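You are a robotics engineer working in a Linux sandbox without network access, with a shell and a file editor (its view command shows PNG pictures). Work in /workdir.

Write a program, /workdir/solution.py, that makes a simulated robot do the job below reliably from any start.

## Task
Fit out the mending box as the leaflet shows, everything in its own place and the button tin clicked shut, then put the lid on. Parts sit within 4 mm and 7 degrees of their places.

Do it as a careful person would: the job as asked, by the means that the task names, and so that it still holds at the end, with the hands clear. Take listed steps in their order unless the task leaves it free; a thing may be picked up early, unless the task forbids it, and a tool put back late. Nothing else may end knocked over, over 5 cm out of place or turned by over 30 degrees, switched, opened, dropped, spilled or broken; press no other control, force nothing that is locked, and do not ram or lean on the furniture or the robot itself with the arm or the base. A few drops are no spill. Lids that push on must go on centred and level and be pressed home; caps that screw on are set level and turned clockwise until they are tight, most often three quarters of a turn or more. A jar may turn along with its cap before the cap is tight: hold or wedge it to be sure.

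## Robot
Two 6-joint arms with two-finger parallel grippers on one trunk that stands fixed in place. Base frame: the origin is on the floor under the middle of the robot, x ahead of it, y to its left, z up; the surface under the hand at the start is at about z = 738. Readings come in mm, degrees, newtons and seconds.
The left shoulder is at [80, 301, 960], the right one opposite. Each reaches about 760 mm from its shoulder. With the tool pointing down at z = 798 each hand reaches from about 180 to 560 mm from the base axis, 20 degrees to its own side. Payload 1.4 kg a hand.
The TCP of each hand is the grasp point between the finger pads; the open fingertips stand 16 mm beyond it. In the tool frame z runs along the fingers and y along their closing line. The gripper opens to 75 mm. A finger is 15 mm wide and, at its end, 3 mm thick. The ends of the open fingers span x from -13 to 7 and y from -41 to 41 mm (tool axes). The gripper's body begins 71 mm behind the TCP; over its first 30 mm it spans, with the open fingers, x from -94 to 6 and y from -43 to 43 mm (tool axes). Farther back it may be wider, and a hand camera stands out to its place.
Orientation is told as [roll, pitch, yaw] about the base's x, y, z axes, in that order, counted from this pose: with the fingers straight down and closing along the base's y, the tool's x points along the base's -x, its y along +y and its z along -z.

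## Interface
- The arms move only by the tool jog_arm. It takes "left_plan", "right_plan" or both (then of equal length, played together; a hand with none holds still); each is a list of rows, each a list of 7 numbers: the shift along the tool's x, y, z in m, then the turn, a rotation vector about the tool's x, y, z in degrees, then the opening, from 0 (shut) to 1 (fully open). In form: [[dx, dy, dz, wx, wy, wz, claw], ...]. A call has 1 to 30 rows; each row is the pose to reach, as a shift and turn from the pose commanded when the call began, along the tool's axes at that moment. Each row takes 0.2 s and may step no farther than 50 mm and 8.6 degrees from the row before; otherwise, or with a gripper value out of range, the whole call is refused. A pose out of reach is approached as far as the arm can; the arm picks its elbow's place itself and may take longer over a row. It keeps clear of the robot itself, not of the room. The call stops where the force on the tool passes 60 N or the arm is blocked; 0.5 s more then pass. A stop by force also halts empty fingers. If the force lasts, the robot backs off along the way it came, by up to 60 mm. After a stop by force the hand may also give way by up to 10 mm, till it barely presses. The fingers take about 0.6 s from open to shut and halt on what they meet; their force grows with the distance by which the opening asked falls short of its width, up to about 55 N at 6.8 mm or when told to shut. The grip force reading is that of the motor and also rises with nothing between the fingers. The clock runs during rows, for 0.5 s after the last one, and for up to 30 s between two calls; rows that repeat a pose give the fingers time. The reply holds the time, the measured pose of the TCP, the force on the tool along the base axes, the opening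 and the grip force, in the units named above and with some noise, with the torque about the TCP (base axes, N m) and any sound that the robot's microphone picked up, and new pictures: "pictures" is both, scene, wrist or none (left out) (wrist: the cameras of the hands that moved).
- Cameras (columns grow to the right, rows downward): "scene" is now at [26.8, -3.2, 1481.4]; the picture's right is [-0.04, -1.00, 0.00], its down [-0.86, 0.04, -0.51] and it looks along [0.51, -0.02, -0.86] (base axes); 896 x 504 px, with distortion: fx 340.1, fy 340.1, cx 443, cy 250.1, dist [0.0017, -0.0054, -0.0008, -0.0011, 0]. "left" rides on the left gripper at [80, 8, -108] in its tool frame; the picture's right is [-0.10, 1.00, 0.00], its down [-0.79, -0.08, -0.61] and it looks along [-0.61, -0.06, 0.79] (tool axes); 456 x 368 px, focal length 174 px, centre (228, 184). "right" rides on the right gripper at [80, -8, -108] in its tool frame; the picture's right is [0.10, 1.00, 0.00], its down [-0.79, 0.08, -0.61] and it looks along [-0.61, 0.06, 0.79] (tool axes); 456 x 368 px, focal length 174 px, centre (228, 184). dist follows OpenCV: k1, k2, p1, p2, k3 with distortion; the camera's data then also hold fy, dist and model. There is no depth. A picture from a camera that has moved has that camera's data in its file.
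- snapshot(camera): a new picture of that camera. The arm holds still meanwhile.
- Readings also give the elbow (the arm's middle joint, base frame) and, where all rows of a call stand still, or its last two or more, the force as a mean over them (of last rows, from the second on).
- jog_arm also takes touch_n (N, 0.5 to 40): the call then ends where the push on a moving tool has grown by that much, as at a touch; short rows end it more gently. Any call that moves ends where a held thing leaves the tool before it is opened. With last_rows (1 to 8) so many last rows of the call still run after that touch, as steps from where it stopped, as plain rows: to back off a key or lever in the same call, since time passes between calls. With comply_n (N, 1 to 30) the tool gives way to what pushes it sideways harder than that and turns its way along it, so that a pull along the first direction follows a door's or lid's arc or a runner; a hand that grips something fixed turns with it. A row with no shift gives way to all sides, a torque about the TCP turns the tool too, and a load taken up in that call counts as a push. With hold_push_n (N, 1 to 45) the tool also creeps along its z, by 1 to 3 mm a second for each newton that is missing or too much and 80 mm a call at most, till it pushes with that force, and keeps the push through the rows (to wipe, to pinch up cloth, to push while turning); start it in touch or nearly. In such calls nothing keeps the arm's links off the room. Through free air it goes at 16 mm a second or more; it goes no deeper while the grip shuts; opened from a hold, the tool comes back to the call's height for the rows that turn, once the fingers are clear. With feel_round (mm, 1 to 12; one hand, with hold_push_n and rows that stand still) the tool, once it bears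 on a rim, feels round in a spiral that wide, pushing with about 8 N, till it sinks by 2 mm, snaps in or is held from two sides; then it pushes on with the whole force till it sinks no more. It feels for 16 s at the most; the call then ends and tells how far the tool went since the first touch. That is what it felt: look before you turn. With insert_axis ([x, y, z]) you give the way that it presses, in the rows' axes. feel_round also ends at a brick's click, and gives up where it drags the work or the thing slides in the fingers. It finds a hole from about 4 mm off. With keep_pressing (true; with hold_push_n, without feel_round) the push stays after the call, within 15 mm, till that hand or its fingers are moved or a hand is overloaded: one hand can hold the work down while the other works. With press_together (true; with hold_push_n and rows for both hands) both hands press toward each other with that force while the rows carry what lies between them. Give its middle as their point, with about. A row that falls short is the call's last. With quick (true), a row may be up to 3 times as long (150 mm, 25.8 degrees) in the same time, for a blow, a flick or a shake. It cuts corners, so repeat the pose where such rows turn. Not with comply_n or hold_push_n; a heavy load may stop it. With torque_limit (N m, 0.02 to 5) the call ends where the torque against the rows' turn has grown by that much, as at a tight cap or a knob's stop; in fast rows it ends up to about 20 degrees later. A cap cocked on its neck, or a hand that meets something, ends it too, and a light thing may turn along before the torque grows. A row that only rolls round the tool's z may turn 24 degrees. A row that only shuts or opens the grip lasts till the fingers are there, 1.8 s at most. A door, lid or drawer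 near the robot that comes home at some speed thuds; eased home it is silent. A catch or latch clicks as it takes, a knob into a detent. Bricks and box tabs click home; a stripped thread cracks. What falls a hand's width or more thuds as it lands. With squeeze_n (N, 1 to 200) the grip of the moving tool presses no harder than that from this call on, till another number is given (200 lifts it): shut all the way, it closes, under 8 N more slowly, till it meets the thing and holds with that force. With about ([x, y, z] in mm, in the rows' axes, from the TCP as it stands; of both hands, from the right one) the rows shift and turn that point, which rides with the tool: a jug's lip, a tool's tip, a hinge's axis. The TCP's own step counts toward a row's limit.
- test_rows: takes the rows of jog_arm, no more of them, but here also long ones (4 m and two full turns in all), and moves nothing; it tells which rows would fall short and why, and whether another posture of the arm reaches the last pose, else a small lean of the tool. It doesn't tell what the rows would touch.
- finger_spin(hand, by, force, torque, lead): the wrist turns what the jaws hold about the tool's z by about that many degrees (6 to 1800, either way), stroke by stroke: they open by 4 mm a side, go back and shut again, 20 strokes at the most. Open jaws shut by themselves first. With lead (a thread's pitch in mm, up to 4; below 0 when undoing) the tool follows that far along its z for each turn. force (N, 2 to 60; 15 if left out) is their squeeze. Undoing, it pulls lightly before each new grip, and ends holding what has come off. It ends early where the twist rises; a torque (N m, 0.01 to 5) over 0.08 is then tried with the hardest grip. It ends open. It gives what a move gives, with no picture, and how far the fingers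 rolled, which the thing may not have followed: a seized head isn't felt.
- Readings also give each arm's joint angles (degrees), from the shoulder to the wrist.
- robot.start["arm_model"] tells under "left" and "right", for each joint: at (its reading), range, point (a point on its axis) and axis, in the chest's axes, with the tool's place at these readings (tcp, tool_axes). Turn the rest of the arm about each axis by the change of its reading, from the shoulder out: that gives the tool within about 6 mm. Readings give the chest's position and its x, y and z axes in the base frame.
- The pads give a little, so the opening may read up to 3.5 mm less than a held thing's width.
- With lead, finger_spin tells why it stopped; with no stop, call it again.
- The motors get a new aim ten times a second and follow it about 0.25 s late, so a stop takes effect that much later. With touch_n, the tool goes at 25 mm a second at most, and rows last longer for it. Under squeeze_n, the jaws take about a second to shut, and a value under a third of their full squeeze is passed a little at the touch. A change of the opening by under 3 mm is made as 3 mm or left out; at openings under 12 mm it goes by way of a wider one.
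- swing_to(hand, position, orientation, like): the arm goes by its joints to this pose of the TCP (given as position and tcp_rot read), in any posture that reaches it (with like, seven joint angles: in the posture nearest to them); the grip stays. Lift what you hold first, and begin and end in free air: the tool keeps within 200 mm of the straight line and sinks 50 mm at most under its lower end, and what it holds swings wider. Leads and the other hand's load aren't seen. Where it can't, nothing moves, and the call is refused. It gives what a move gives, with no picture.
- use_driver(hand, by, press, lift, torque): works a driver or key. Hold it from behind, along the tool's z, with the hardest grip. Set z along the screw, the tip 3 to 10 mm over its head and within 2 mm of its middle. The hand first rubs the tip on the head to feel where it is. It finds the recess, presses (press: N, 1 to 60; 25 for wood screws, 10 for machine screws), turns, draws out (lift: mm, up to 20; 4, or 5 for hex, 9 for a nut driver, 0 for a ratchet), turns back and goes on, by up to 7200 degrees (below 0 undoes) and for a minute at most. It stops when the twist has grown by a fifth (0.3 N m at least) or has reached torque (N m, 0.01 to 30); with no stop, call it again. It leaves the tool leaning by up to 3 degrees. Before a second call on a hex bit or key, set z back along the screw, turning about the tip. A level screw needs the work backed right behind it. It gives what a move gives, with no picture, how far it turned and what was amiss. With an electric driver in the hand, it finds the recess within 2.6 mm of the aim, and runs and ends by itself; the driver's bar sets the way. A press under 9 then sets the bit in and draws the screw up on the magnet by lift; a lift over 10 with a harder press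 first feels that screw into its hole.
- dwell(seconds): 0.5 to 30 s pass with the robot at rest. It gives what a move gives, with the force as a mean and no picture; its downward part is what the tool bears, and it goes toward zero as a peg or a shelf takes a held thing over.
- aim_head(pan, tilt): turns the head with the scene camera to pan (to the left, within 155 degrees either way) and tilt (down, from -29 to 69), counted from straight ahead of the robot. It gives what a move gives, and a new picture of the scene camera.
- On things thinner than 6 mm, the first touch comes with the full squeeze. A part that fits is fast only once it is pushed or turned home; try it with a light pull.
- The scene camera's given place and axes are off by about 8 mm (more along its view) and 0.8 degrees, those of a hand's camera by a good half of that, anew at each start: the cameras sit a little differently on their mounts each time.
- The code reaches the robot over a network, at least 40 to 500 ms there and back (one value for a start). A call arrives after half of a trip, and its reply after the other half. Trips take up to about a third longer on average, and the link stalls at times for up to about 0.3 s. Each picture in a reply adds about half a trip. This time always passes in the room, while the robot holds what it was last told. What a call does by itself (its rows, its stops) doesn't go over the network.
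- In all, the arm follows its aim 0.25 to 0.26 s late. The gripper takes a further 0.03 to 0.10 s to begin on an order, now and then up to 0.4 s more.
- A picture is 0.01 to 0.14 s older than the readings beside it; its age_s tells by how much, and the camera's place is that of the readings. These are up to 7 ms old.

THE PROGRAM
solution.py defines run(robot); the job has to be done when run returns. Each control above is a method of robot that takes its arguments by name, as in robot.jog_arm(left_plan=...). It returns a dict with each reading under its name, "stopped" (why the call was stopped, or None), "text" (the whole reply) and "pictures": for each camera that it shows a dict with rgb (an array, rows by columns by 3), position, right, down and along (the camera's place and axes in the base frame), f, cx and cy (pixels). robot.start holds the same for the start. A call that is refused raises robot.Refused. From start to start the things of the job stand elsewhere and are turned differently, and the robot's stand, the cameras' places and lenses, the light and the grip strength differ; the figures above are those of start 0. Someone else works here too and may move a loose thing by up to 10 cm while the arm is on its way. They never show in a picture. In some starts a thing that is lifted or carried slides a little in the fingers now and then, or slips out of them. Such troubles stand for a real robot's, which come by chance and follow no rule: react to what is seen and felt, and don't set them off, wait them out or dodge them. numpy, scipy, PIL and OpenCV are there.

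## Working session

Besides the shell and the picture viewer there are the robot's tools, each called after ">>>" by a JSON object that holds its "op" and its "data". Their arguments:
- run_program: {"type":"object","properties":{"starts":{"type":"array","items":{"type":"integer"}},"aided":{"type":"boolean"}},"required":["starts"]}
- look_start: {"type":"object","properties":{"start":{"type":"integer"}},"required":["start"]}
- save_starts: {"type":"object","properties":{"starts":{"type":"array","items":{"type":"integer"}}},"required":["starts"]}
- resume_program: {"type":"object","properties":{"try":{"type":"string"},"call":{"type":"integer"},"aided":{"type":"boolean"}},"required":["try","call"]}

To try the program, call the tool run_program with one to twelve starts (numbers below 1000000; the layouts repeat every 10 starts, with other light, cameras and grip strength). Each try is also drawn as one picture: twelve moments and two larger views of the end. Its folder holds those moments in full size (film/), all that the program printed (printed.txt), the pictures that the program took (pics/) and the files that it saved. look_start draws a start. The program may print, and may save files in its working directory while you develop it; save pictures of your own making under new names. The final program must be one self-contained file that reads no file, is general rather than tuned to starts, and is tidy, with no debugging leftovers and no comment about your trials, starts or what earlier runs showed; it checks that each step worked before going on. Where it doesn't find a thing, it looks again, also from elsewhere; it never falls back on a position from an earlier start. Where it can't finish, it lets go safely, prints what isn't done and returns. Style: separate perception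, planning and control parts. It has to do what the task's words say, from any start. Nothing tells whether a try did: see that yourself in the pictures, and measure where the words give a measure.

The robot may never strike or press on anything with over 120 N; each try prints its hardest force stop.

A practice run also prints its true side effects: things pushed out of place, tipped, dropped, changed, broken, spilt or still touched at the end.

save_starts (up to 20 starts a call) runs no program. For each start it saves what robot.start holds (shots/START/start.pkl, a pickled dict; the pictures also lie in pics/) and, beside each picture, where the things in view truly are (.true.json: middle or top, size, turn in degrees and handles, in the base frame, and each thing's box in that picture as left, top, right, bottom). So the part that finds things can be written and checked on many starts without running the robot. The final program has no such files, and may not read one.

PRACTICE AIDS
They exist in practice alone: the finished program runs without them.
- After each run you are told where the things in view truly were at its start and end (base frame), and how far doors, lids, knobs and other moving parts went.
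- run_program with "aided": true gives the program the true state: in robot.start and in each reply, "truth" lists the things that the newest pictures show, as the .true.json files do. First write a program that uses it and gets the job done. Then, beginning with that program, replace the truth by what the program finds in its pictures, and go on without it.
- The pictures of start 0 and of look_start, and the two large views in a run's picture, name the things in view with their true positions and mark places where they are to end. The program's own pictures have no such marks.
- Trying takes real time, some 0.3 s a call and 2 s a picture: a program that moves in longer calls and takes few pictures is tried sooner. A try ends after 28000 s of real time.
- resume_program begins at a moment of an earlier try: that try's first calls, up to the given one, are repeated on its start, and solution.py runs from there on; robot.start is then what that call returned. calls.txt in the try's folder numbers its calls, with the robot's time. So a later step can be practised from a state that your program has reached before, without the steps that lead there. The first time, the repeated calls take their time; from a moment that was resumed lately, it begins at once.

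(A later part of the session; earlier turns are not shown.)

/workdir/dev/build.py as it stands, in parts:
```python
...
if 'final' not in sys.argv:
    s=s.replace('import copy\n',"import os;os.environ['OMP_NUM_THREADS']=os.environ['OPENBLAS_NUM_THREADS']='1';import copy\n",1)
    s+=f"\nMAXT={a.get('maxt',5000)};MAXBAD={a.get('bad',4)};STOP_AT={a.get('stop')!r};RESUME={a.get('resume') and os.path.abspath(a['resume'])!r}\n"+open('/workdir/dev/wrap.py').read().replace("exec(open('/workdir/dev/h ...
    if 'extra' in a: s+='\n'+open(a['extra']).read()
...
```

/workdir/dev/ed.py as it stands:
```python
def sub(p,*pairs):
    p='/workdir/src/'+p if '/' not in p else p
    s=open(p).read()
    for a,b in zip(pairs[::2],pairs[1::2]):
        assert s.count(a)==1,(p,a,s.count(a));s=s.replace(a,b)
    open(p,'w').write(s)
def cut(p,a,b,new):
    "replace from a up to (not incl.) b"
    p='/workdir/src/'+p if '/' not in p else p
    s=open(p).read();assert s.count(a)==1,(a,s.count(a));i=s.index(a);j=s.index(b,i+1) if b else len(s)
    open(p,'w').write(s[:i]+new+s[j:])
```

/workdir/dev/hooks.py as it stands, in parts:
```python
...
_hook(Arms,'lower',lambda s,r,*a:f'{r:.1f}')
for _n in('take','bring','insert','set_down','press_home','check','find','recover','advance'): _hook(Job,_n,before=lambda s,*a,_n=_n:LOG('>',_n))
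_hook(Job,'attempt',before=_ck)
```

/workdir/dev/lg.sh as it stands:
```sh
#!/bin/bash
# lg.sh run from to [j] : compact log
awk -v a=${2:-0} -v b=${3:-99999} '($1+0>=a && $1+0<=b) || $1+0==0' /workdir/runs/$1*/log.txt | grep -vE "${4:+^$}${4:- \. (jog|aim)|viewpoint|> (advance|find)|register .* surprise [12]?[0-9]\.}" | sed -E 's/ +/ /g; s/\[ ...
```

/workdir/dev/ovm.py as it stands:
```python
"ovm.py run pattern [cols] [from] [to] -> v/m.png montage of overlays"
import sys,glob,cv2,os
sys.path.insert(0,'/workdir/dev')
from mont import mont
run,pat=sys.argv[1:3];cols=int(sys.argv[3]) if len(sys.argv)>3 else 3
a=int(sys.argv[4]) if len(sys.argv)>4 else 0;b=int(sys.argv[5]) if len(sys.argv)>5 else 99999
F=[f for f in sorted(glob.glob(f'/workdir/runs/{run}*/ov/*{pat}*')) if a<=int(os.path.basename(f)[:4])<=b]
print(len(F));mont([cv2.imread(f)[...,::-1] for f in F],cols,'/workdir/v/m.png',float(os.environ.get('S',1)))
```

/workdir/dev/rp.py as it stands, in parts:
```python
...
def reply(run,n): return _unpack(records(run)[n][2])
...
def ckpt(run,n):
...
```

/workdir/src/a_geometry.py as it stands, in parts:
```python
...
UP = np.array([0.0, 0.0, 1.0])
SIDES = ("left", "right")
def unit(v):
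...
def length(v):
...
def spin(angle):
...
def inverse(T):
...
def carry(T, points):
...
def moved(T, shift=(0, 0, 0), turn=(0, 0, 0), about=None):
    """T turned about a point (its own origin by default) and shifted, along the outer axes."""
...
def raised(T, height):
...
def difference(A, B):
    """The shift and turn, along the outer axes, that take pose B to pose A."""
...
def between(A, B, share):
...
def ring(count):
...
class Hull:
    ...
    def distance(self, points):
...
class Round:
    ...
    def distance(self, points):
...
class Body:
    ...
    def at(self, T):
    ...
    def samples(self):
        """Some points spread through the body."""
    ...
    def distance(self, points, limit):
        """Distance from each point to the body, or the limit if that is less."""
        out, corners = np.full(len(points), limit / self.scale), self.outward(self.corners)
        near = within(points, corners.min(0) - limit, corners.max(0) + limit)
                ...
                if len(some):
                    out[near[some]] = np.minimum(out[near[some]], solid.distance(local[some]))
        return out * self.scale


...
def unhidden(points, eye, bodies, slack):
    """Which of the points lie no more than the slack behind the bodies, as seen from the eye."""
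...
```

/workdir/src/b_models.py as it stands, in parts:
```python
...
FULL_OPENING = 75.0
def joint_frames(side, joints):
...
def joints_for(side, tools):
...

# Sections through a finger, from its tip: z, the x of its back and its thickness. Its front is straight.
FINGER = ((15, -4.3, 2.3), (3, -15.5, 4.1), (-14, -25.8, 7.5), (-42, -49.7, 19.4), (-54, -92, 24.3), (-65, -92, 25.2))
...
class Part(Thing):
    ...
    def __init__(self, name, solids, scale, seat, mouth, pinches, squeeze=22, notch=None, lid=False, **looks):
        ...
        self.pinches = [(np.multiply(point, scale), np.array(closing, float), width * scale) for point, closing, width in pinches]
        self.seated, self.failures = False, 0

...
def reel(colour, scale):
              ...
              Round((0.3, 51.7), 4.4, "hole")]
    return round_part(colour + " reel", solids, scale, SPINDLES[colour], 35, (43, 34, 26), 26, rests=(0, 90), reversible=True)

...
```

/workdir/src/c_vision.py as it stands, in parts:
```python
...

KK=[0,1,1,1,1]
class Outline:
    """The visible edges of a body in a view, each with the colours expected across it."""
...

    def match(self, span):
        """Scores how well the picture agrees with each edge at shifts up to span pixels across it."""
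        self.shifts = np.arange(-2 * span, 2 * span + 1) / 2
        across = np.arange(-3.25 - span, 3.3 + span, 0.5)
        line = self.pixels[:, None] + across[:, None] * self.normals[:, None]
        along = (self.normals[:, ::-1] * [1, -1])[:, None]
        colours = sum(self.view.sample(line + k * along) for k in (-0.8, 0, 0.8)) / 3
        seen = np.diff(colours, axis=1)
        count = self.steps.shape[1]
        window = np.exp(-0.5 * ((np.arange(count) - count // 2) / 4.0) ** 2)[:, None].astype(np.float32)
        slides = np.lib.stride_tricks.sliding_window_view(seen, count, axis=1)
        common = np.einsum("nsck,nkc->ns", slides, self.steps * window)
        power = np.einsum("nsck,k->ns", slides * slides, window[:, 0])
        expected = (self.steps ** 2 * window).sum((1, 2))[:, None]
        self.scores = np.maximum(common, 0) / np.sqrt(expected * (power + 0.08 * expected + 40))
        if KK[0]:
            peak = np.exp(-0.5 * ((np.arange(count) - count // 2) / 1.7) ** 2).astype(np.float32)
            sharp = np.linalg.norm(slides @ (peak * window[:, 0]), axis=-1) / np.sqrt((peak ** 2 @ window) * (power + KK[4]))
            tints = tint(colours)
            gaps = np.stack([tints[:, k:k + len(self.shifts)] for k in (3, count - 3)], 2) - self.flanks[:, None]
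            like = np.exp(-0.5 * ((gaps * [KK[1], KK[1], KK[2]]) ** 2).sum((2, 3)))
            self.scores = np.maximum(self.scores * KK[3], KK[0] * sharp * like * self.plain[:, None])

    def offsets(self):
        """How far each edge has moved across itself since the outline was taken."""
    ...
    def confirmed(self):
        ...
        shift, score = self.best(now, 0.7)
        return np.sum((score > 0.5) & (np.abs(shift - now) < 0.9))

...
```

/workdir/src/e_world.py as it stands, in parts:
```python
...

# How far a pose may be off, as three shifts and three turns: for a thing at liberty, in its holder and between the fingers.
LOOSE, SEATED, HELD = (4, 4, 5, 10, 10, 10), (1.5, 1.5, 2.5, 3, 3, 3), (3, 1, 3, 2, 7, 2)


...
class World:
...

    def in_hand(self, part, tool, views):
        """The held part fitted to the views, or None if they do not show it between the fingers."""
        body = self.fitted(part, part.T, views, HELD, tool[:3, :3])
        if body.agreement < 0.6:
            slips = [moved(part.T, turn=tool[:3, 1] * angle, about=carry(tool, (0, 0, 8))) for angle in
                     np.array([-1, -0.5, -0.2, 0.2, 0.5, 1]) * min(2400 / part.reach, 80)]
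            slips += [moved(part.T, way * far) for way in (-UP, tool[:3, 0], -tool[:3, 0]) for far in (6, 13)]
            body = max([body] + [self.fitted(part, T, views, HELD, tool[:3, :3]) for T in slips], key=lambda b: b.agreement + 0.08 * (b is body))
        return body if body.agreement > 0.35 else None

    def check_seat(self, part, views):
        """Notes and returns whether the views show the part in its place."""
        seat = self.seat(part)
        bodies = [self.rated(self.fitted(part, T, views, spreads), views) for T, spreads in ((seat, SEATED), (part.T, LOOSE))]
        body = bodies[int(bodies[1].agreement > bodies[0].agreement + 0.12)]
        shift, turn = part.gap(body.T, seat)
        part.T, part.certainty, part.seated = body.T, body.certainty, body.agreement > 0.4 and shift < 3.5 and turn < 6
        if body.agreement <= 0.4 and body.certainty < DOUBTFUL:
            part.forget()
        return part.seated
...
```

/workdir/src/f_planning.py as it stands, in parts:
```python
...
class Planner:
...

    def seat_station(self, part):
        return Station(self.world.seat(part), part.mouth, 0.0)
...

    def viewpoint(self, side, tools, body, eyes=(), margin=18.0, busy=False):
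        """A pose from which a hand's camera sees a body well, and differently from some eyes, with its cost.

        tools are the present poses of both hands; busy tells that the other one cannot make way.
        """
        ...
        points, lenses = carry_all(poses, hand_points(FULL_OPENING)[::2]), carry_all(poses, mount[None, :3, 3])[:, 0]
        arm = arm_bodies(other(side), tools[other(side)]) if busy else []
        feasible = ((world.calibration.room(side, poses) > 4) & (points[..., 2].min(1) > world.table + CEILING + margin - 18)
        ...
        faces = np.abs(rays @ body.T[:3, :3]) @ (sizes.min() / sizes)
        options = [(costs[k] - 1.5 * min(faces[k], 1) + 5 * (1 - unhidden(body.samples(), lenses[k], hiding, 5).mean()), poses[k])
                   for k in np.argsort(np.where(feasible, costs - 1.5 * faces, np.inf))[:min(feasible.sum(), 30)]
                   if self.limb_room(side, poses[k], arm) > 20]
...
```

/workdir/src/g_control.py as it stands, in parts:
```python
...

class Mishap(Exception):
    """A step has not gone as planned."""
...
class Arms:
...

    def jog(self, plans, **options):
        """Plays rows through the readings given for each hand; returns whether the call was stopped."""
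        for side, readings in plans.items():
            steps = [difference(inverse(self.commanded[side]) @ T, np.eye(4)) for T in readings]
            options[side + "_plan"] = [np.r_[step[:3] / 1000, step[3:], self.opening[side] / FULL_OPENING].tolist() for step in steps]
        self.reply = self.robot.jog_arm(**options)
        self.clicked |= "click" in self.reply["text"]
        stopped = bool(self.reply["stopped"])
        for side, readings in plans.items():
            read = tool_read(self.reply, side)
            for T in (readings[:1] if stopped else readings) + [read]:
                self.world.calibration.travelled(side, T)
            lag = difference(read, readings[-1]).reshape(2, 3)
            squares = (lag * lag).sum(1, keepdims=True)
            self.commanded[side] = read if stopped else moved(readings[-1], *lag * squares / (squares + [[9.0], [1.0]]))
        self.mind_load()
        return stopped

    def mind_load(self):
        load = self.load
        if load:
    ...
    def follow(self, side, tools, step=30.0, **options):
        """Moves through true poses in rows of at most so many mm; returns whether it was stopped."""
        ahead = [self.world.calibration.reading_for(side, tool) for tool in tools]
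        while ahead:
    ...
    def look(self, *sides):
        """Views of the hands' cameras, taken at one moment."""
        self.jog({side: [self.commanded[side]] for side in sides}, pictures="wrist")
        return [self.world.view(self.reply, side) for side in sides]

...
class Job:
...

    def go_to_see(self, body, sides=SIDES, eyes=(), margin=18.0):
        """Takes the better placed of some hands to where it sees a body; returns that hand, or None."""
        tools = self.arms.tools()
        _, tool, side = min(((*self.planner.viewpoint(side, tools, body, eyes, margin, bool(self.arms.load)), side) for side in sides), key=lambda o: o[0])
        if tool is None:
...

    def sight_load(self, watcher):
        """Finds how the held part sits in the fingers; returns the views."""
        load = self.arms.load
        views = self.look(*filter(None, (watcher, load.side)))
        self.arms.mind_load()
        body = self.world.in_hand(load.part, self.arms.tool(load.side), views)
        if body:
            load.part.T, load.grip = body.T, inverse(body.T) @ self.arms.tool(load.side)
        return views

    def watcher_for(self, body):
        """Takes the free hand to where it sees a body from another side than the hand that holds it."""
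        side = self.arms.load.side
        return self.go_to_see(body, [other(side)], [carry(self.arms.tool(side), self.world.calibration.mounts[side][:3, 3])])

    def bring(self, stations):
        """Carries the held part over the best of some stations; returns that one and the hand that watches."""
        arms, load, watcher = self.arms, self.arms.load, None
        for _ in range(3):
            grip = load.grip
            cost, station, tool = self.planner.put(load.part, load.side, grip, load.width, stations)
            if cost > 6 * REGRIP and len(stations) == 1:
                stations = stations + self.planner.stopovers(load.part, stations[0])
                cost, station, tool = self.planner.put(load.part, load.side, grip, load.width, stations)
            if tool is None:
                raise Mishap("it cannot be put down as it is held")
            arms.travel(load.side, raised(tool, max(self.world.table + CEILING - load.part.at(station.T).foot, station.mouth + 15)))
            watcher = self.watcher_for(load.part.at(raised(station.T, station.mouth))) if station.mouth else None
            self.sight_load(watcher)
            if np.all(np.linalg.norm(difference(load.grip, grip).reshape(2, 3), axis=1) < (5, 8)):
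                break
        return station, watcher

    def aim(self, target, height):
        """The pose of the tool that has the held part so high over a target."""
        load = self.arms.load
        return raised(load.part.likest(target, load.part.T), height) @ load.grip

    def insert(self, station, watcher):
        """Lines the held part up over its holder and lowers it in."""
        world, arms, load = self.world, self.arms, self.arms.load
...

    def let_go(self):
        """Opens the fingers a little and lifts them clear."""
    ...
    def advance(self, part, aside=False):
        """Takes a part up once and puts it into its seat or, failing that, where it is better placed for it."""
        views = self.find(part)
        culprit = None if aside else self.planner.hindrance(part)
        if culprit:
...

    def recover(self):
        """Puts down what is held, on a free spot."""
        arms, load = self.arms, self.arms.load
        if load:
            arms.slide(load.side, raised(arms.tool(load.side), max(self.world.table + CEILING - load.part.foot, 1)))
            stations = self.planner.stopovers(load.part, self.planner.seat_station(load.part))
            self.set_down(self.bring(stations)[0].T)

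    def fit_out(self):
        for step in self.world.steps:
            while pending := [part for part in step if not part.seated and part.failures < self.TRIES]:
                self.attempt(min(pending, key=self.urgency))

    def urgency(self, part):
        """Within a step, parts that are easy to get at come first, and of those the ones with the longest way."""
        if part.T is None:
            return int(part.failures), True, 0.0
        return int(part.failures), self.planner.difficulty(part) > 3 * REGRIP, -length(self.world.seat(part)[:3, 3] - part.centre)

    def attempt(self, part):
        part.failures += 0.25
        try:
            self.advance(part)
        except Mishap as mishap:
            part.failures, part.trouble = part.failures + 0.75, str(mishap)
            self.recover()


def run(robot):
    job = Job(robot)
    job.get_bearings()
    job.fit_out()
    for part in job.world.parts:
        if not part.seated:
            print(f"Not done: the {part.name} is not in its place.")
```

>>> {"op": "resume_program", "data": {"try": "010_start3", "call": 237, "aided": true}}

```text
start 3: the program ran to its end; ended at 605 s after 5 calls; force stops 0; side effects: mb reel red is still touched; picture: runs/012_start3/film.png
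truly, at the start (base frame, mm): mending box middle [407.0, 14.0, 772.0], turned -109.0 degrees; long divider middle [347.0, -236.0, 770.0], turned -16.0 degrees; short divider middle [319.0, -171.0, 770.0], turned -16.0 degrees; short divider middle [398.0, -222.0, 770.0], turned -16.0 degrees; mending box lid middle [315.0, -347.0, 781.0], turned -16.0 degrees; white thread reel middle [489.0, 215.0, 775.0], turned -105.0 degrees; yellow thread reel middle [439.0, 221.0, 775.0], turned -150.0 degrees; red thread reel middle [688.0, 293.0, 769.0], turned 36.0 degrees; green thread reel middle [524.0, 346.0, 775.0], turned -105.0 degrees; blue thread reel middle [591.0, 238.0, 775.0], turned 166.0 degrees; black thread reel middle [788.0, 337.0, 769.0], turned 4.0 degrees; gold thimble middle [382.0, 233.0, 758.0], turned 164.0 degrees; silver thimble middle [428.0, 469.0, 760.0], turned 7.0 degrees; green needle case middle [427.0, 325.0, 781.0], turned 15.0 degrees; purple needle case middle [490.0, 456.0, 781.0], turned -76.0 degrees; pin cushion middle [541.0, 411.0, 776.0], turned -105.0 degrees
truly, at the end (base frame, mm): mending box middle [408.0, 14.0, 772.0], turned -109.0 degrees; long divider middle [427.0, 8.0, 774.0], turned 71.0 degrees; short divider middle [423.0, 57.0, 774.0], turned -19.0 degrees; short divider middle [393.0, -29.0, 774.0], turned -19.0 degrees; mending box lid middle [315.0, -347.0, 781.0], turned -16.0 degrees; white thread reel middle [489.0, 215.0, 775.0], turned -105.0 degrees; yellow thread reel middle [439.0, 221.0, 775.0], turned -150.0 degrees; red thread reel middle [468.0, 28.0, 810.0], turned -62.0 degrees; green thread reel middle [451.0, -23.0, 779.0], turned 63.0 degrees; blue thread reel middle [591.0, 238.0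, 775.0], turned 166.0 degrees; black thread reel middle [421.0, -110.0, 779.0], turned 31.0 degrees; gold thimble middle [382.0, 233.0, 758.0], turned 164.0 degrees; green needle case middle [427.0, 325.0, 781.0], turned 15.0 degrees; button tin middle [507.0, 280.0, 772.0], turned -105.0 degrees; tape measure middle [362.0, 344.0, 774.0], turned -59.0 degrees; mending box leaflet middle [704.0, -67.0, 880.0], turned -109.0 degrees
```

```bash
cd /workdir && cat runs/012*/log.txt
```

```text
look 584.6 [464.0, 17.1, 834.3] [0.1, 0.4, 0.2] None [] [([408.0, 14.0, 772.0], 0), ([467.0, 23.0, 815.0], 1)]
feel 599.8 [464.9, 23.4, 824.5] [1.2, 0.0, 0.9] stopped in row 3 (left hand): it sank and bears again, or is held from two sides; the commanded pose is now the measured one ['the left tool went since the first touch: [0.6, 6.8, -8.4]', 'stopped in row 3 (left hand): it sank and bears again, or is held from two sides; the commanded pose is now the measured one'] [([408.0, 14.0, 772.0], 0), ([469.0, 28.0, 811.0], 18)]
push 602.6 [465.2, 24.0, 820.8] [-0.4, 3.0, 8.1] None [] [([408.0, 14.0, 772.0], 0), ([470.0, 29.0, 811.0], 21)]
hold 603.9 [465.0, 23.9, 820.8] [0.8, 1.3, 7.2] None [] [([408.0, 14.0, 772.0], 0), ([470.0, 29.0, 811.0], 21)]
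up 604.8 [463.8, 23.4, 821.1] [-0.6, -0.6, 2.9] None [] [([408.0, 14.0, 772.0], 0), ([468.0, 28.0, 810.0], 22)]
```

```bash
cd /workdir && python - <<'E'
import sys;sys.path.insert(0,'dev')
from ed import *
sub('c_vision.py','KK=[0,1,1,1,1]\n','')
cut('c_vision.py','    def match(self, span):','    def offsets(self):','''    def match(self, span):
        """Scores how well the picture agrees with each edge at shifts up to span pixels across it.

        Either the colours change across the edge as expected, or there is a step between the expected hues in any light.
        """
        self.shifts = np.arange(-2 * span, 2 * span + 1) / 2
        across = np.arange(-3.25 - span, 3.3 + span, 0.5)
        line = self.pixels[:, None] + across[:, None] * self.normals[:, None]
        along = (self.normals[:, ::-1] * [1, -1])[:, None]
        colours = sum(self.view.sample(line + k * along) for k in (-0.8, 0, 0.8)) / 3
        count = self.steps.shape[1]
        window, peak = np.float32(np.exp(-0.5 * ((np.arange(count) - count // 2) / [[4.0], [1.7]]) ** 2))
        slides = np.lib.stride_tricks.sliding_window_view(np.diff(colours, axis=1), count, axis=1)
        common = np.einsum("nsck,nkc->ns", slides, self.steps * window[:, None])
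        power = np.einsum("nsck,k->ns", slides * slides, window) + 40
        expected = (self.steps ** 2).sum(2) @ window[:, None]
        step = np.linalg.norm(slides @ (peak * window), axis=-1) / np.sqrt(peak ** 2 @ window * power)
        tints = tint(colours)
        gaps = np.stack([tints[:, k:k + len(self.shifts)] for k in (3, count - 3)], 2) - self.flanks[:, None]
        alike = np.exp(-0.5 * (gaps ** 2).sum(2) @ np.square([0.4, 0.4, 0.15])) * self.plain[:, None]
        self.scores = np.maximum(common / np.sqrt(expected * (power + 0.08 * expected)), step * alike)

''')
sub('c_vision.py','np.abs(shift - now) < 0.9','np.abs(shift - now) < 1')
sub('b_models.py','rests=(0, 90), reversible=True)','rests=(0, 90), reversible=True, squeeze=40)',
'''# Sections through a finger''','''def reachable(side, tool):
    """The tool pose itself, or else a near one that the joints allow."""
    joints = joints_for(side, tool)
    allowed = np.clip(joints, *JOINT_LIMITS)
    return tool if (joints == allowed).all() else joint_frames(side, allowed)[-1]


# Sections through a finger''')
cut('e_world.py','    def in_hand(','    def check_seat','''    def in_hand(self, part, tool, views):
        """The held part fitted to the views, or None if they do not show it between the fingers."""
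        def better(body, starts, spreads):
            rival = max((self.fitted(part, T, views, spreads, tool[:3, :3]) for T in starts), key=lambda b: b.agreement)
            return rival if rival.agreement > body.agreement + 0.05 else body

        ray = unit(part.centre - views[-1].eye)
        body = self.fitted(part, part.T, views, HELD, tool[:3, :3])
        body = better(body, [moved(part.T, ray * far) for far in (-4, 4)], HELD)
        body = better(body, [body.T], SLIPPED)
        if body.agreement < 0.6:
            slips = [moved(part.T, turn=tool[:3, 1] * angle, about=carry(tool, (0, 0, 8))) for angle in
                     np.array([-1, -0.6, -0.35, -0.15, 0.15, 0.35, 0.6, 1]) * min(2400 / part.reach, 70)]
            slips += [moved(part.T, way * far) for way in (-UP, tool[:3, 0], -tool[:3, 0]) for far in (6, 13)]
            body.agreement += 0.05
            body = better(body, slips, SLIPPED)
        return body if body.agreement > 0.35 else None

''')
sub('e_world.py','''# How far a pose may be off, as three shifts and three turns: for a thing at liberty, in its holder and between the fingers.
LOOSE, SEATED, HELD = (4, 4, 5, 10, 10, 10), (1.5, 1.5, 2.5, 3, 3, 3), (3, 1, 3, 2, 7, 2)
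''','''# How far a pose may be off, as three shifts and three turns; between the fingers they are along the tool's axes.
LOOSE, SEATED = (4, 4, 5, 10, 10, 10), (1.5, 1.5, 2.5, 3, 3, 3)
HELD, SLIPPED = (3, 1, 3, 0.15, 0.15, 0.15), (3, 1, 3, 1, 7, 1)
''')
sub('f_planning.py','margin=18.0, busy=False):','margin=18.0, busy=()):',
'busy tells that the other one cannot make way.','if the other one cannot make way, busy are the poses that it will take.',
'arm = arm_bodies(other(side), tools[other(side)]) if busy else []','arm = [limb for tool in busy for limb in arm_bodies(other(side), tool)]',
'''        options = [(costs[k] - 1.5 * min(faces[k], 1) + 5 * (1 - unhidden(body.samples(), lenses[k], hiding, 5).mean()), poses[k])
''','''        marks = body.samples() + 6 * unit(body.samples() - body.centre) * bool(busy)
        options = [(costs[k] - 1.5 * min(faces[k], 1) + 5 * (1 - unhidden(marks, lenses[k], hiding, 5).mean()), poses[k])
''','[:min(feasible.sum(), 30)]','[:min(feasible.sum(), 45)]',
'''    def seat_station(self, part):''','''    def dumps(self, part):
        """Stations at which to be rid of a held part: at rest if that can be, or else as it is held."""
        ways = [(way, 0.0) for way in part.ways_to_rest(45)] + [(spin(turn) @ part.T, 50.0) for turn in range(0, 360, 45)]
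        return [Station(part.standing(way, spot), 0.0, cost) for spot in self.free_spots(part) for way, cost in ways]

    def seat_station(self, part):''')
cut('g_control.py','    def jog(self','    def mind_load','''    def jog(self, plans, **options):
        """Plays rows through the readings given for each hand; returns whether the call ended early."""
        for side, readings in plans.items():
            steps = [difference(inverse(self.commanded[side]) @ T, np.eye(4)) for T in readings]
            options[side + "_plan"] = [np.r_[step[:3] / 1000, step[3:], self.opening[side] / FULL_OPENING].tolist() for step in steps]
        self.reply = self.robot.jog_arm(**options)
        self.clicked |= "click" in self.reply["text"]
        ended = bool(self.reply["stopped"]) or "out of reach" in self.reply["text"]
        for side, readings in plans.items():
            read = tool_read(self.reply, side)
            for T in (readings[:1] if ended else readings) + [read]:
                self.world.calibration.travelled(side, T)
            if "row's line" in self.reply["text"]:
                way, gone = (difference(T, self.commanded[side])[:3] for T in (readings[-1], read))
                read = between(self.commanded[side], readings[-1], np.clip(gone @ way / max(way @ way, 1e-6), 0, 1))
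            self.commanded[side] = read if ended else readings[-1]
        self.mind_load()
        return ended

''')
sub('g_control.py','ahead = [self.world.calibration.reading_for(side, tool) for tool in tools]','ahead = [reachable(side, self.world.calibration.reading_for(side, tool)) for tool in tools]',
'''        """Views of the hands' cameras, taken at one moment."""
        self.jog({side: [self.commanded[side]] for side in sides}, pictures="wrist")
''','''        """Views of the hands' cameras, taken at one moment; the pause also shows where the hands come to rest."""
        self.jog({side: [self.commanded[side]] for side in sides}, pictures="wrist")
        for side in sides:
            self.commanded[side] = between(self.commanded[side], tool_read(self.reply, side), 0.4)
''',
'''    def go_to_see(self, body, sides=SIDES, eyes=(), margin=18.0):''','''    def go_to_see(self, body, sides=SIDES, eyes=(), margin=18.0, busy=()):''',
'margin, bool(self.arms.load)), side)','margin, busy), side)')
cut('g_control.py','    def sight_load(','    def let_go(','''    def sight_load(self, watcher):
        """Finds how the held part sits in the fingers; returns by how many mm that differs from what was thought."""
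        load = self.arms.load
        views = self.look(*filter(None, (watcher, load.side)))
        self.arms.mind_load()
        body = self.world.in_hand(load.part, self.arms.tool(load.side), views) or load.part
        shift, turn = load.part.gap(body.T, load.part.T)
        load.part.T, load.grip = body.T, inverse(body.T) @ self.arms.tool(load.side)
        return shift + np.radians(turn) * body.reach

    def watcher_for(self, station, *others):
        """Takes the free hand to where it sees the mouth of a holder differently from the carrying hand and others."""
        arms, load = self.arms, self.arms.load
        eyes = [carry(arms.tool(side), self.world.calibration.mounts[side][:3, 3]) for side in (load.side, *filter(None, others))]
        busy = [arms.tool(load.side), self.aim(station.T, station.mouth + HOVER), self.aim(station.T, station.mouth / 2)]
        return self.go_to_see(load.part.at(raised(station.T, station.mouth + HOVER)), [other(load.side)], eyes, busy=busy)

    def bring(self, stations):
        """Carries the held part over the best of some stations; returns that one and the hand that watches."""
        arms, load, watcher = self.arms, self.arms.load, None
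        for _ in range(3):
            cost, station, tool = self.planner.put(load.part, load.side, load.grip, load.width, stations)
            if cost > 6 * REGRIP and len(stations) == 1:
                stations = stations + self.planner.stopovers(load.part, stations[0])
                cost, station, tool = self.planner.put(load.part, load.side, load.grip, load.width, stations)
            if tool is None:
                raise Mishap("it cannot be put down as it is held")
            arms.travel(load.side, raised(tool, max(self.world.table + CEILING - load.part.at(station.T).foot, station.mouth + 15)))
            watcher = self.watcher_for(station) if station.mouth else None
            if self.sight_load(watcher) < 8:
                break
        return station, watcher

    def aim(self, target, height):
        """The pose of the tool that has the held part so high over a target."""
        load = self.arms.load
        return raised(load.part.likest(target, load.part.T), height) @ load.grip

    def insert(self, station, watcher):
        """Lines the held part up over its holder and lowers it in; while it meets the rim, it tries a little to the side."""
        world, arms, side = self.world, self.arms, self.arms.load.side
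        seat = inverse(world.box.T) @ station.T if station.onward else arms.load.part.seat
        for attempt, offset in enumerate(TAPS):
            if attempt == 3:
                watcher = self.watcher_for(station, watcher) or watcher
            for _ in range(3):
                arms.slide(side, self.aim(world.box.T @ seat, station.mouth + HOVER))
                if self.sight_load(watcher) < 2:
                    break
            target = moved(world.box.T @ seat, offset)
            arms.slide(side, self.aim(target, station.mouth + 4))
            short = arms.lower(side, self.aim(target, -4), 4) - 4
            if 2.5 < short < station.mouth - 5:
                short = arms.lower(side, raised(arms.tool(side), -short - 8), 10) - 8
            if short < 3.5 or arms.load.part.lid:
                return
            world.calibration.box_may_have_moved(0.3)
            arms.slide(side, raised(arms.tool(side), max(station.mouth - short, 0) + HOVER))
        raise Mishap("it does not go into its holder")

''')
sub('g_control.py','''class Mishap(Exception):''','''HOVER = 7.0
TAPS = np.vstack([np.zeros((2, 3)), 1.6 * ring(3), -2.6 * ring(3)])


class Mishap(Exception):''')
cut('g_control.py','    def recover(self):',None,'''    def recover(self):
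        """Puts down what is held: on a free spot or, failing that, on whatever is under it."""
        arms = self.arms
        for _ in range(2):
            with contextlib.suppress(Mishap):
                if load := arms.load:
                    arms.slide(load.side, raised(arms.tool(load.side), max(self.world.table + CEILING - load.part.foot, 1)))
                    self.set_down(self.bring(self.planner.dumps(load.part))[0].T)
        with contextlib.suppress(Mishap):
            if load := arms.load:
                arms.lower(load.side, raised(arms.tool(load.side), self.world.table - load.part.foot), 3)
                self.let_go()

    # ---- the job as a whole

    def attempt(self, part):
        part.failures += 0.25
        try:
            self.advance(part)
        except Mishap as mishap:
            part.failures, part.trouble = part.failures + 0.75, str(mishap)
            self.recover()

    def urgency(self, part):
        """Within a step, parts that are easy to get at come first, and of those the ones with the longest way."""
        if part.T is None:
            return int(part.failures), True, 0.0
        return int(part.failures), self.planner.difficulty(part) > 3 * REGRIP, -length(self.world.seat(part)[:3, 3] - part.centre)

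    def next_part(self):
        """The part to go on with, if any; a lid waits until all before it is in."""
        complete = True
        for step in self.world.steps:
            pending = [part for part in step if not part.seated and part.failures < self.TRIES and (complete or not part.lid)]
            if pending:
                return min(pending, key=self.urgency)
            complete &= all(part.seated for part in step)
        return None

    def inspect(self):
        """Whether all parts are still seen in their places, before the box is closed."""
        views = self.view_of(self.world.box, self.view_of(self.world.box))
        return all([self.check(part, views) for part in self.world.parts[:-1]])

    def fit_out(self):
        while part := self.next_part():
            self.attempt(part)

    def finish(self):
        """Takes the hands clear, and tells what is not done."""
        self.recover()
        for side in SIDES:
            self.arms.draw_in(side, 30)
        for part in self.world.parts:
            if not part.seated:
                print(f"Not done: the {part.name} is not in its place ({part.trouble}).")


def run(robot):
    job = Job(robot)
    try:
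        job.get_bearings()
        job.fit_out()
    except (Mishap, robot.Refused) as trouble:
        print(f"Not done: the mending box is not fitted out ({trouble}).")
    job.finish()
''')
sub('g_control.py','''        views = self.find(part)
        culprit''','''        if part is self.world.parts[-1] and not self.inspect():
            raise Mishap("the box is not ready for it")
        views = self.find(part)
        culprit''')
sub('b_models.py','self.seated, self.failures = False, 0','self.seated, self.failures, self.trouble = False, 0, "its turn did not come"')
sub('a_geometry.py','import copy\n','import contextlib\nimport copy\n')
sub('/workdir/dev/hooks.py',"'recover','advance')","'recover','advance','inspect')")
E
python dev/build.py resume=runs/010_start3/ck216.pkl bad=3
```

```text
2323 lines
```

>>> {"op": "resume_program", "data": {"try": "010_start3", "call": 216, "aided": true}}

```text
start 3: the program ran to its end; ended at 712 s after 71 calls; force stops 0; side effects: none; picture: runs/013_start3/film.png
truly, at the start (base frame, mm): mending box middle [407.0, 14.0, 772.0], turned -109.0 degrees; long divider middle [347.0, -236.0, 770.0], turned -16.0 degrees; short divider middle [319.0, -171.0, 770.0], turned -16.0 degrees; short divider middle [398.0, -222.0, 770.0], turned -16.0 degrees; mending box lid middle [315.0, -347.0, 781.0], turned -16.0 degrees; white thread reel middle [489.0, 215.0, 775.0], turned -105.0 degrees; yellow thread reel middle [439.0, 221.0, 775.0], turned -150.0 degrees; red thread reel middle [688.0, 293.0, 769.0], turned 36.0 degrees; green thread reel middle [524.0, 346.0, 775.0], turned -105.0 degrees; blue thread reel middle [591.0, 238.0, 775.0], turned 166.0 degrees; black thread reel middle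 [788.0, 337.0, 769.0], turned 4.0 degrees; gold thimble middle [382.0, 233.0, 758.0], turned 164.0 degrees; silver thimble middle [428.0, 469.0, 760.0], turned 7.0 degrees; green needle case middle [427.0, 325.0, 781.0], turned 15.0 degrees; purple needle case middle [490.0, 456.0, 781.0], turned -76.0 degrees; pin cushion middle [541.0, 411.0, 776.0], turned -105.0 degrees
truly, at the end (base frame, mm): mending box middle [408.0, 14.0, 772.0], turned -109.0 degrees; long divider middle [427.0, 8.0, 774.0], turned 71.0 degrees; short divider middle [423.0, 57.0, 774.0], turned -19.0 degrees; short divider middle [393.0, -29.0, 774.0], turned -19.0 degrees; mending box lid middle [315.0, -347.0, 781.0], turned -16.0 degrees; white thread reel middle [489.0, 215.0, 775.0], turned -105.0 degrees; yellow thread reel middle [439.0, 221.0, 775.0], turned -150.0 degrees; red thread reel middle [466.0, 17.0, 779.0], turned -51.0 degrees; green thread reel middle [451.0, -23.0, 779.0], turned 63.0 degrees; blue thread reel middle [591.0, 238.0, 775.0], turned 166.0 degrees; black thread reel middle [421.0, -110.0, 779.0], turned 31.0 degrees; gold thimble middle [382.0, 233.0, 758.0], turned 164.0 degrees; silver thimble middle [428.0, 469.0, 760.0], turned 7.0 degrees; green needle case middle [427.0, 325.0, 781.0], turned 15.0 degrees; purple needle case middle [490.0, 456.0, 781.0], turned -76.0 degrees; pin cushion middle [541.0, 411.0, 776.0], turned -105.0 degrees
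stopped
```

```bash
cd /workdir && dev/lg.sh 013 | grep -v -E "review|> take|> bring|path" | sed -E 's/own-only \[[^]]*\]//'
```

```text
216 ATTEMPT red reel 0 real 35 cpu 3
221 pick red reel cost 3.6 left [688 293 789] tilt 38 width 26 stations 1
225 lower 0.1
227 lower -0.2
229 put cost 2.2 [468 17 800] tilt 38 onward 0.0 tilt 0
232 in_hand red reel agr 0.63 moved(tool) [-0.9 0.4 -0.9 -0 0 0] off seat [-1.2 -0 78.8 0.3 0.1 0.2]  [2.5 0.1 -1.4]
232 > insert
234 in_hand red reel agr 0.53 moved(tool) [0.1 0.1 -0.3 -0 0 0] off seat [-0.9 0.6 44.3 0 0 -0.3]  [2.7 0.8 -1.9]
237 lower 4.3
240 > check
240 check_seat red reel True off [0.5 -1.1 -0.3 -1.5 -0.3 -0] [468 16.7 777.5] tilt 2 cert -0.02 terr [2 -0.3 -1.5]
240 ATTEMPT blue reel 0 real 86 cpu 10
248 search_for GolThi:24 SilThi:13 PinCus:54
248 search_for GolThi:24 SilThi:18
257 search_for GolThi:24 SilThi:18
257 search_for GolThi:24 SilThi:20
257 MISHAP find it was not found
257 > recover
257 ATTEMPT yellow reel 0 real 127 cpu 17
263 search_for GolThi:27 SilThi:20
263 search_for SilThi:20
272 search_for SilThi:20
272 search_for SilThi:20
272 MISHAP find it was not found
272 > recover
272 ATTEMPT white reel 0 real 156 cpu 24
278 search_for SilThi:20
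278 search_for SilThi:20
287 search_for SilThi:20
287 search_for SilThi:20
287 MISHAP find it was not found
287 > recover
287 ATTEMPT blue reel 1.0 real 182 cpu 30
287 END ['white reel', 'yellow reel', 'blue reel', 'green needle case', 'purple needle case', 'gold thimble', 'silver thimble', 'button tin', 'pin cushion', 'tin lid', 'darning mushroom', 'tape measur
```

```bash
cd /workdir && dev/lg.sh 013 238 249 j | cut -c1-200 | head -30
```

```text
238  jog l 1 {'squeeze_n': 200} [463.8, 14.5, 801.7] F [0.2, 0.2, -0.5] w 33.3 
239  jog l 7 [463.9, 14.8, 855.4] F [1.0, -0.4, -1.0] w 33.3 
240  jog lr 1 {'pictures': 'wrist'} [522.9, -98.0, 891.7] F [-0.5, -0.4, 0.2] w 74.9 
240 register right agr 0.68 surprise 3.4 box [410 14.7 741.3 -109.2]
240 register left agr 0.76 surprise 5.5 box [409.9 14.6 741.3 -109.2]
240 > check
240 check_seat red reel True off [0.5 -1.1 -0.3 -1.5 -0.3 -0] [468 16.7 777.5] tilt 2 cert -0.02 terr [2 -0.3 -1.5]
240 ATTEMPT blue reel 0 real 86 cpu 10
240 > advance
240 > find
240 viewpoint left cost inf None
240 review blue reel False [593.1 240.1 773.6] tilt 0 cert 0.42 terr [2.1 2.1 -1.4]
240 viewpoint left cost inf None
240 review blue reel False [593.1 240.1 773.6] tilt 0 cert 0.42 terr [2.1 2.1 -1.4]
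240 viewpoint left cost inf None
240 review blue reel False [593.1 240.1 773.6] tilt 0 cert 0.42 terr [2.1 2.1 -1.4]
240 viewpoint left cost inf None
240 review blue reel False [593.1 240.1 773.6] tilt 0 cert 0.42 terr [2.1 2.1 -1.4]
240 review button tin False [509.3 280.1 771.2] tilt 0 cert 0.27 terr [2.3 0.1 -0.8](old)
241  jog l 14 [351.3, 197.6, 977.0] F [2.1, -0.8, 0.5] w 33.3 
242  jog l 24 [155.5, 576.7, 972.4] F [-1.1, -1.3, -0.1] w 33.3 
243  jog l 6 [41.0, 589.2, 973.2] F [-0.4, -1.0, 0.4] w 33.3 
244  jog r 14 [359.6, -216.2, 980.5] F [0.5, 1.2, 1.2] w 74.9 
245  jog r 24 [105.7, -588.2, 978.4] F [-0.5, 0.9, 0.0] w 74.9 
246  jog r 1 [84.1, -590.5, 978.6] F [0.4, 0.3, -0.3] w 74.9 
247  aim 0 {'pan': 30, 'tilt': 56} [40.9, 589.2, 973.2] F [-0.1, -1.1, -0.4] w 33.3 
248  aim 0 {'pan': -15, 'tilt': 56} [40.9, 589.2, 973.2] F [0.2, 0.0, -0.3] w 33.3 
248 search_for GolThi:24 SilThi:13 PinCus:54
248 search_for GolThi:24 SilThi:18
248 viewpoint left cost inf None
```

```bash
cd /workdir && python - <<'E'
import sys;sys.path.insert(0,'dev')
from ed import *
sub('a_geometry.py','np.full(len(points), limit / self.scale)','np.full(len(points), float(limit))','solid.distance(local[some]))\n        return out * self.scale','solid.distance(local[some]) * self.scale)\n        return out')
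E
cat > /tmp/a.py <<'E'
exec(open('/workdir/dev/rp.py').read())
job=ckpt('013',240);w=job.world;print(18/w.box.scale*w.box.scale)
job.planner.viewpoint('left',job.arms.tools(),w.parts[7])
E
python /tmp/a.py; sed -i 's/| cut -c1-\${W:-200}/| sed -E "s\/own-only \\[[^]]*\\]\/\/" | grep -vE "${X:-^$}" | cut -c1-${W:-200}/' dev/lg.sh; python dev/build.py resume=runs/013_start3/ck240.pkl bad=2
```

```text
17.999999999999996
 240     0s  viewpoint left cost 1.7 [577. 215. 856.] tilt 42 [0.0s]
2323 lines
```

>>> {"op": "resume_program", "data": {"try": "013_start3", "call": 240, "aided": true}}

```text
start 3: the program ran to its end; ended at 922 s after 137 calls; force stops 0; side effects: none; picture: runs/014_start3/film.png
truly, at the start (base frame, mm): mending box middle [407.0, 14.0, 772.0], turned -109.0 degrees; long divider middle [347.0, -236.0, 770.0], turned -16.0 degrees; short divider middle [319.0, -171.0, 770.0], turned -16.0 degrees; short divider middle [398.0, -222.0, 770.0], turned -16.0 degrees; mending box lid middle [315.0, -347.0, 781.0], turned -16.0 degrees; white thread reel middle [489.0, 215.0, 775.0], turned -105.0 degrees; yellow thread reel middle [439.0, 221.0, 775.0], turned -150.0 degrees; red thread reel middle [688.0, 293.0, 769.0], turned 36.0 degrees; green thread reel middle [524.0, 346.0, 775.0], turned -105.0 degrees; blue thread reel middle [591.0, 238.0, 775.0], turned 166.0 degrees; black thread reel middle [788.0, 337.0, 769.0], turned 4.0 degrees; gold thimble middle [382.0, 233.0, 758.0], turned 164.0 degrees; silver thimble middle [428.0, 469.0, 760.0], turned 7.0 degrees; green needle case middle [427.0, 325.0, 781.0], turned 15.0 degrees; purple needle case middle [490.0, 456.0, 781.0], turned -76.0 degrees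; pin cushion middle [541.0, 411.0, 776.0], turned -105.0 degrees
truly, at the end (base frame, mm): mending box middle [408.0, 14.0, 772.0], turned -109.0 degrees; long divider middle [427.0, 8.0, 774.0], turned 71.0 degrees; short divider middle [423.0, 57.0, 774.0], turned -19.0 degrees; short divider middle [393.0, -29.0, 774.0], turned -19.0 degrees; mending box lid middle [315.0, -347.0, 781.0], turned -16.0 degrees; white thread reel middle [495.0, 102.0, 779.0], turned -139.0 degrees; yellow thread reel middle [481.0, 62.0, 779.0], turned 116.0 degrees; red thread reel middle [466.0, 17.0, 779.0], turned -51.0 degrees; green thread reel middle [451.0, -23.0, 779.0], turned 63.0 degrees; blue thread reel middle [436.0, -70.0, 779.0], turned 63.0 degrees; black thread reel middle [421.0, -110.0, 779.0], turned 31.0 degrees; gold thimble middle [478.0, 260.0, 758.0], turned -74.0 degrees; green needle case middle [411.0, 34.0, 785.0], turned 104.0 degrees; purple needle case middle [398.0, -4.0, 785.0], turned -56.0 degrees; button tin middle [507.0, 280.0, 772.0], turned -105.0 degrees; tape measure middle [362.0, 344.0, 774.0], turned -59.0 degrees
stopped
```

```bash
cd /workdir && X="review|> |path" dev/lg.sh 014
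```

```text
240 ATTEMPT blue reel 0 real 45 cpu 3
242 pick blue reel cost 2.5 left [593 240 794] tilt 22 width 26 stations 1
246 lower 0.4
248 lower -0.1
250 put cost 1.8 [438 -69 799] tilt 23 onward 0.0 tilt 0
255 in_hand blue reel agr 0.69 moved(tool) [-2.9 -0.1 -2.4 -0 0 0] off seat [-2.2 -2.8 80.6 0.1 0.1 -0]  [2.4 -0.8 -2.6]
257 in_hand blue reel agr 0.59 moved(tool) [0.2 0.1 -0.7 -0 -0 0] off seat [0.8 1 41.8 0.1 0.1 -0]  [2.4 -0.1 -1.4]
260 lower 3.4
263 check_seat blue reel True off [0.4 0 0.1 -0.1 0.2 -0] [438 -69.1 777.9] tilt 0 cert -0.18 terr [2 0.9 -1.1]
263 ATTEMPT yellow reel 0 real 103 cpu 10
267 pick yellow reel cost 2.3 left [438 224 800] tilt 23 width 26 stations 1
271 lower 1.1
273 lower 1.3
275 put cost 1.6 [485 65 803] tilt 23 onward 0.0 tilt 0
278 in_hand yellow reel agr 0.70 moved(tool) [-0.9 0.3 0.7 0 0 -0] off seat [2.8 0.9 78 0 -0.2 0.6]  [2.3 -0.6 -1.2]
280 in_hand yellow reel agr 0.61 moved(tool) [0.1 0.1 -0.7 0 0 -0] off seat [0.4 0.9 43.4 0.2 -0 0.1]  [3 0.4 -0.8]
284 lower 3.8
287 check_seat yellow reel True off [-0.2 -0.7 -0.2 -0.3 -0.3 -0] [483.3 61.9 777.6] tilt 0 cert 0.06 terr [2.3 -0.1 -1.4]
287 ATTEMPT white reel 0 real 159 cpu 18
291 pick white reel cost 1.9 left [492 217 800] tilt 7 width 26 stations 1
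295 lower 0.8
297 lower 1.1
299 put cost 1.3 [499 102 804] tilt 7 onward 0.0 tilt 0
302 in_hand white reel agr 0.57 moved(tool) [-1.9 0.3 -1 0 0.1 -0] off seat [0.5 -2.7 79.4 0.3 0 0.4]  [2 -0 -0.8]
304 in_hand white reel agr 0.64 moved(tool) [0 0.1 0 -0 0 0] off seat [-0.7 -0.1 41.6 0.3 0.2 0]  [1.9 0.5 -1.6]
307 lower 3.8
310 check_seat white reel True off [0.3 1.2 -0 1.1 -0.2 -0] [497.7 103.7 777.8] tilt 1 cert -0.13 terr [2.7 1.7 -1.2]
310 ATTEMPT purple needle case 0 real 206 cpu 27
315 pick purple needle case cost 1.8 left [492 456 808] tilt 8 width 16 stations 1
319 lower 1.6
321 lower 0.1
323 put cost 1.2 [401 -4 810] tilt 8 onward 0.0 tilt 0
326 in_hand purple needle case agr 0.71 moved(tool) [0.2 0.1 -2.7 -0 0.1 0] off seat [-1.2 -0.7 80.4 -0.1 0.2 -0.1]  [2.4 0.8 -1.2]
328 in_hand purple needle case agr 0.60 moved(tool) [-0.3 0.4 -0.1 -0 0 0] off seat [-1 0.4 23.6 0.1 0.2 -0.1]  [2.6 0.9 0]
332 lower 3.5
335 check_seat purple needle case True off [-0.5 -0.2 0.1 0 0.2 -0] [400 -3.7 783.5] tilt 0 cert -0.15 terr [2 0.3 -1.5]
335 ATTEMPT green needle case 0 real 258 cpu 32
339 pick green needle case cost 3.2 left [429 326 807] tilt 0 width 16 stations 1
344 lower 1.5
346 lower 0.4
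348 put cost 1.5 [414 35 811] tilt 0 onward 0.0 tilt 0
352 in_hand green needle case agr 0.63 moved(tool) [0.8 0.7 2 -0.5 0.6 0] off seat [-0.3 2.2 74.5 0.5 0.3 -0.3]  [2.5 0.7 -1.1]
354 in_hand green needle case agr 0.64 moved(tool) [0.9 0.7 0.3 -0.7 0.9 0] off seat [-1.1 1.9 23.3 1 0.6 0.1]  [1.9 1.1 -1.3]
358 lower 4.2
361 check_seat green needle case True off [-0.8 0.3 0.2 0.6 0.5 -0] [413 34.9 783.6] tilt 1 cert -0.17 terr [2 0.9 -1.4]
361 ATTEMPT gold thimble 0 real 318 cpu 39
367 pick gold thimble cost 15.7 left [384 235 768] tilt 11 width 18 stations 71
369 MISHAP take it is no longer where it was
369 ATTEMPT silver thimble 0 real 341 cpu 45
371 search_for GolThi:32 SilThi:12!435
375 pick silver thimble cost 35.6 left [714 163 771] tilt 49 width 18 stations 71
377 MISHAP take it has moved
377 ATTEMPT gold thimble 1.0 real 363 cpu 52
377 END ['gold thimble', 'silver thimble', 'button tin', 'pin cushion', 'tin lid', 'darning mushroom', 'tape measure', 'box lid'] real 363 cpu 52
```

```bash
cd /workdir && X="> |path" dev/lg.sh 014 361; S=0.8 python dev/ovm.py 014 thimble 2 361 400
```

```text
361 check_seat green needle case True off [-0.8 0.3 0.2 0.6 0.5 -0] [413 34.9 783.6] tilt 1 cert -0.17 terr [2 0.9 -1.4]
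361 ATTEMPT gold thimble 0 real 318 cpu 39
365 review gold thimble True [383.1 234.2 755.5] tilt 94 cert 0.45 terr [1.1 1.2 -2.5]
367 review gold thimble True [383.4 234.1 756] tilt 94 cert 0.47 terr [1.4 1.1 -2]
367 pick gold thimble cost 15.7 left [384 235 768] tilt 11 width 18 stations 71
369 review gold thimble False None
369 MISHAP take it is no longer where it was
369 ATTEMPT silver thimble 0 real 341 cpu 45
371 search_for GolThi:32 SilThi:12!435
373 review silver thimble True [723.1 151.1 750.3] tilt 94 cert 0.15 terr [295.1 -317.9 -9.7]
375 review silver thimble True [723.9 158.6 763] tilt 94 cert 0.18 terr [295.9 -310.4 3]
375 pick silver thimble cost 35.6 left [714 163 771] tilt 49 width 18 stations 71
377 review silver thimble True [785 132.7 756.9] tilt 107 cert 0.17 terr [357 -336.3 -3.1]
377 MISHAP take it has moved
377 ATTEMPT gold thimble 1.0 real 363 cpu 52
377 END ['gold thimble', 'silver thimble', 'button tin', 'pin cushion', 'tin lid', 'darning mushroom', 'tape measure', 'box lid'] real 363 cpu 52
5
```

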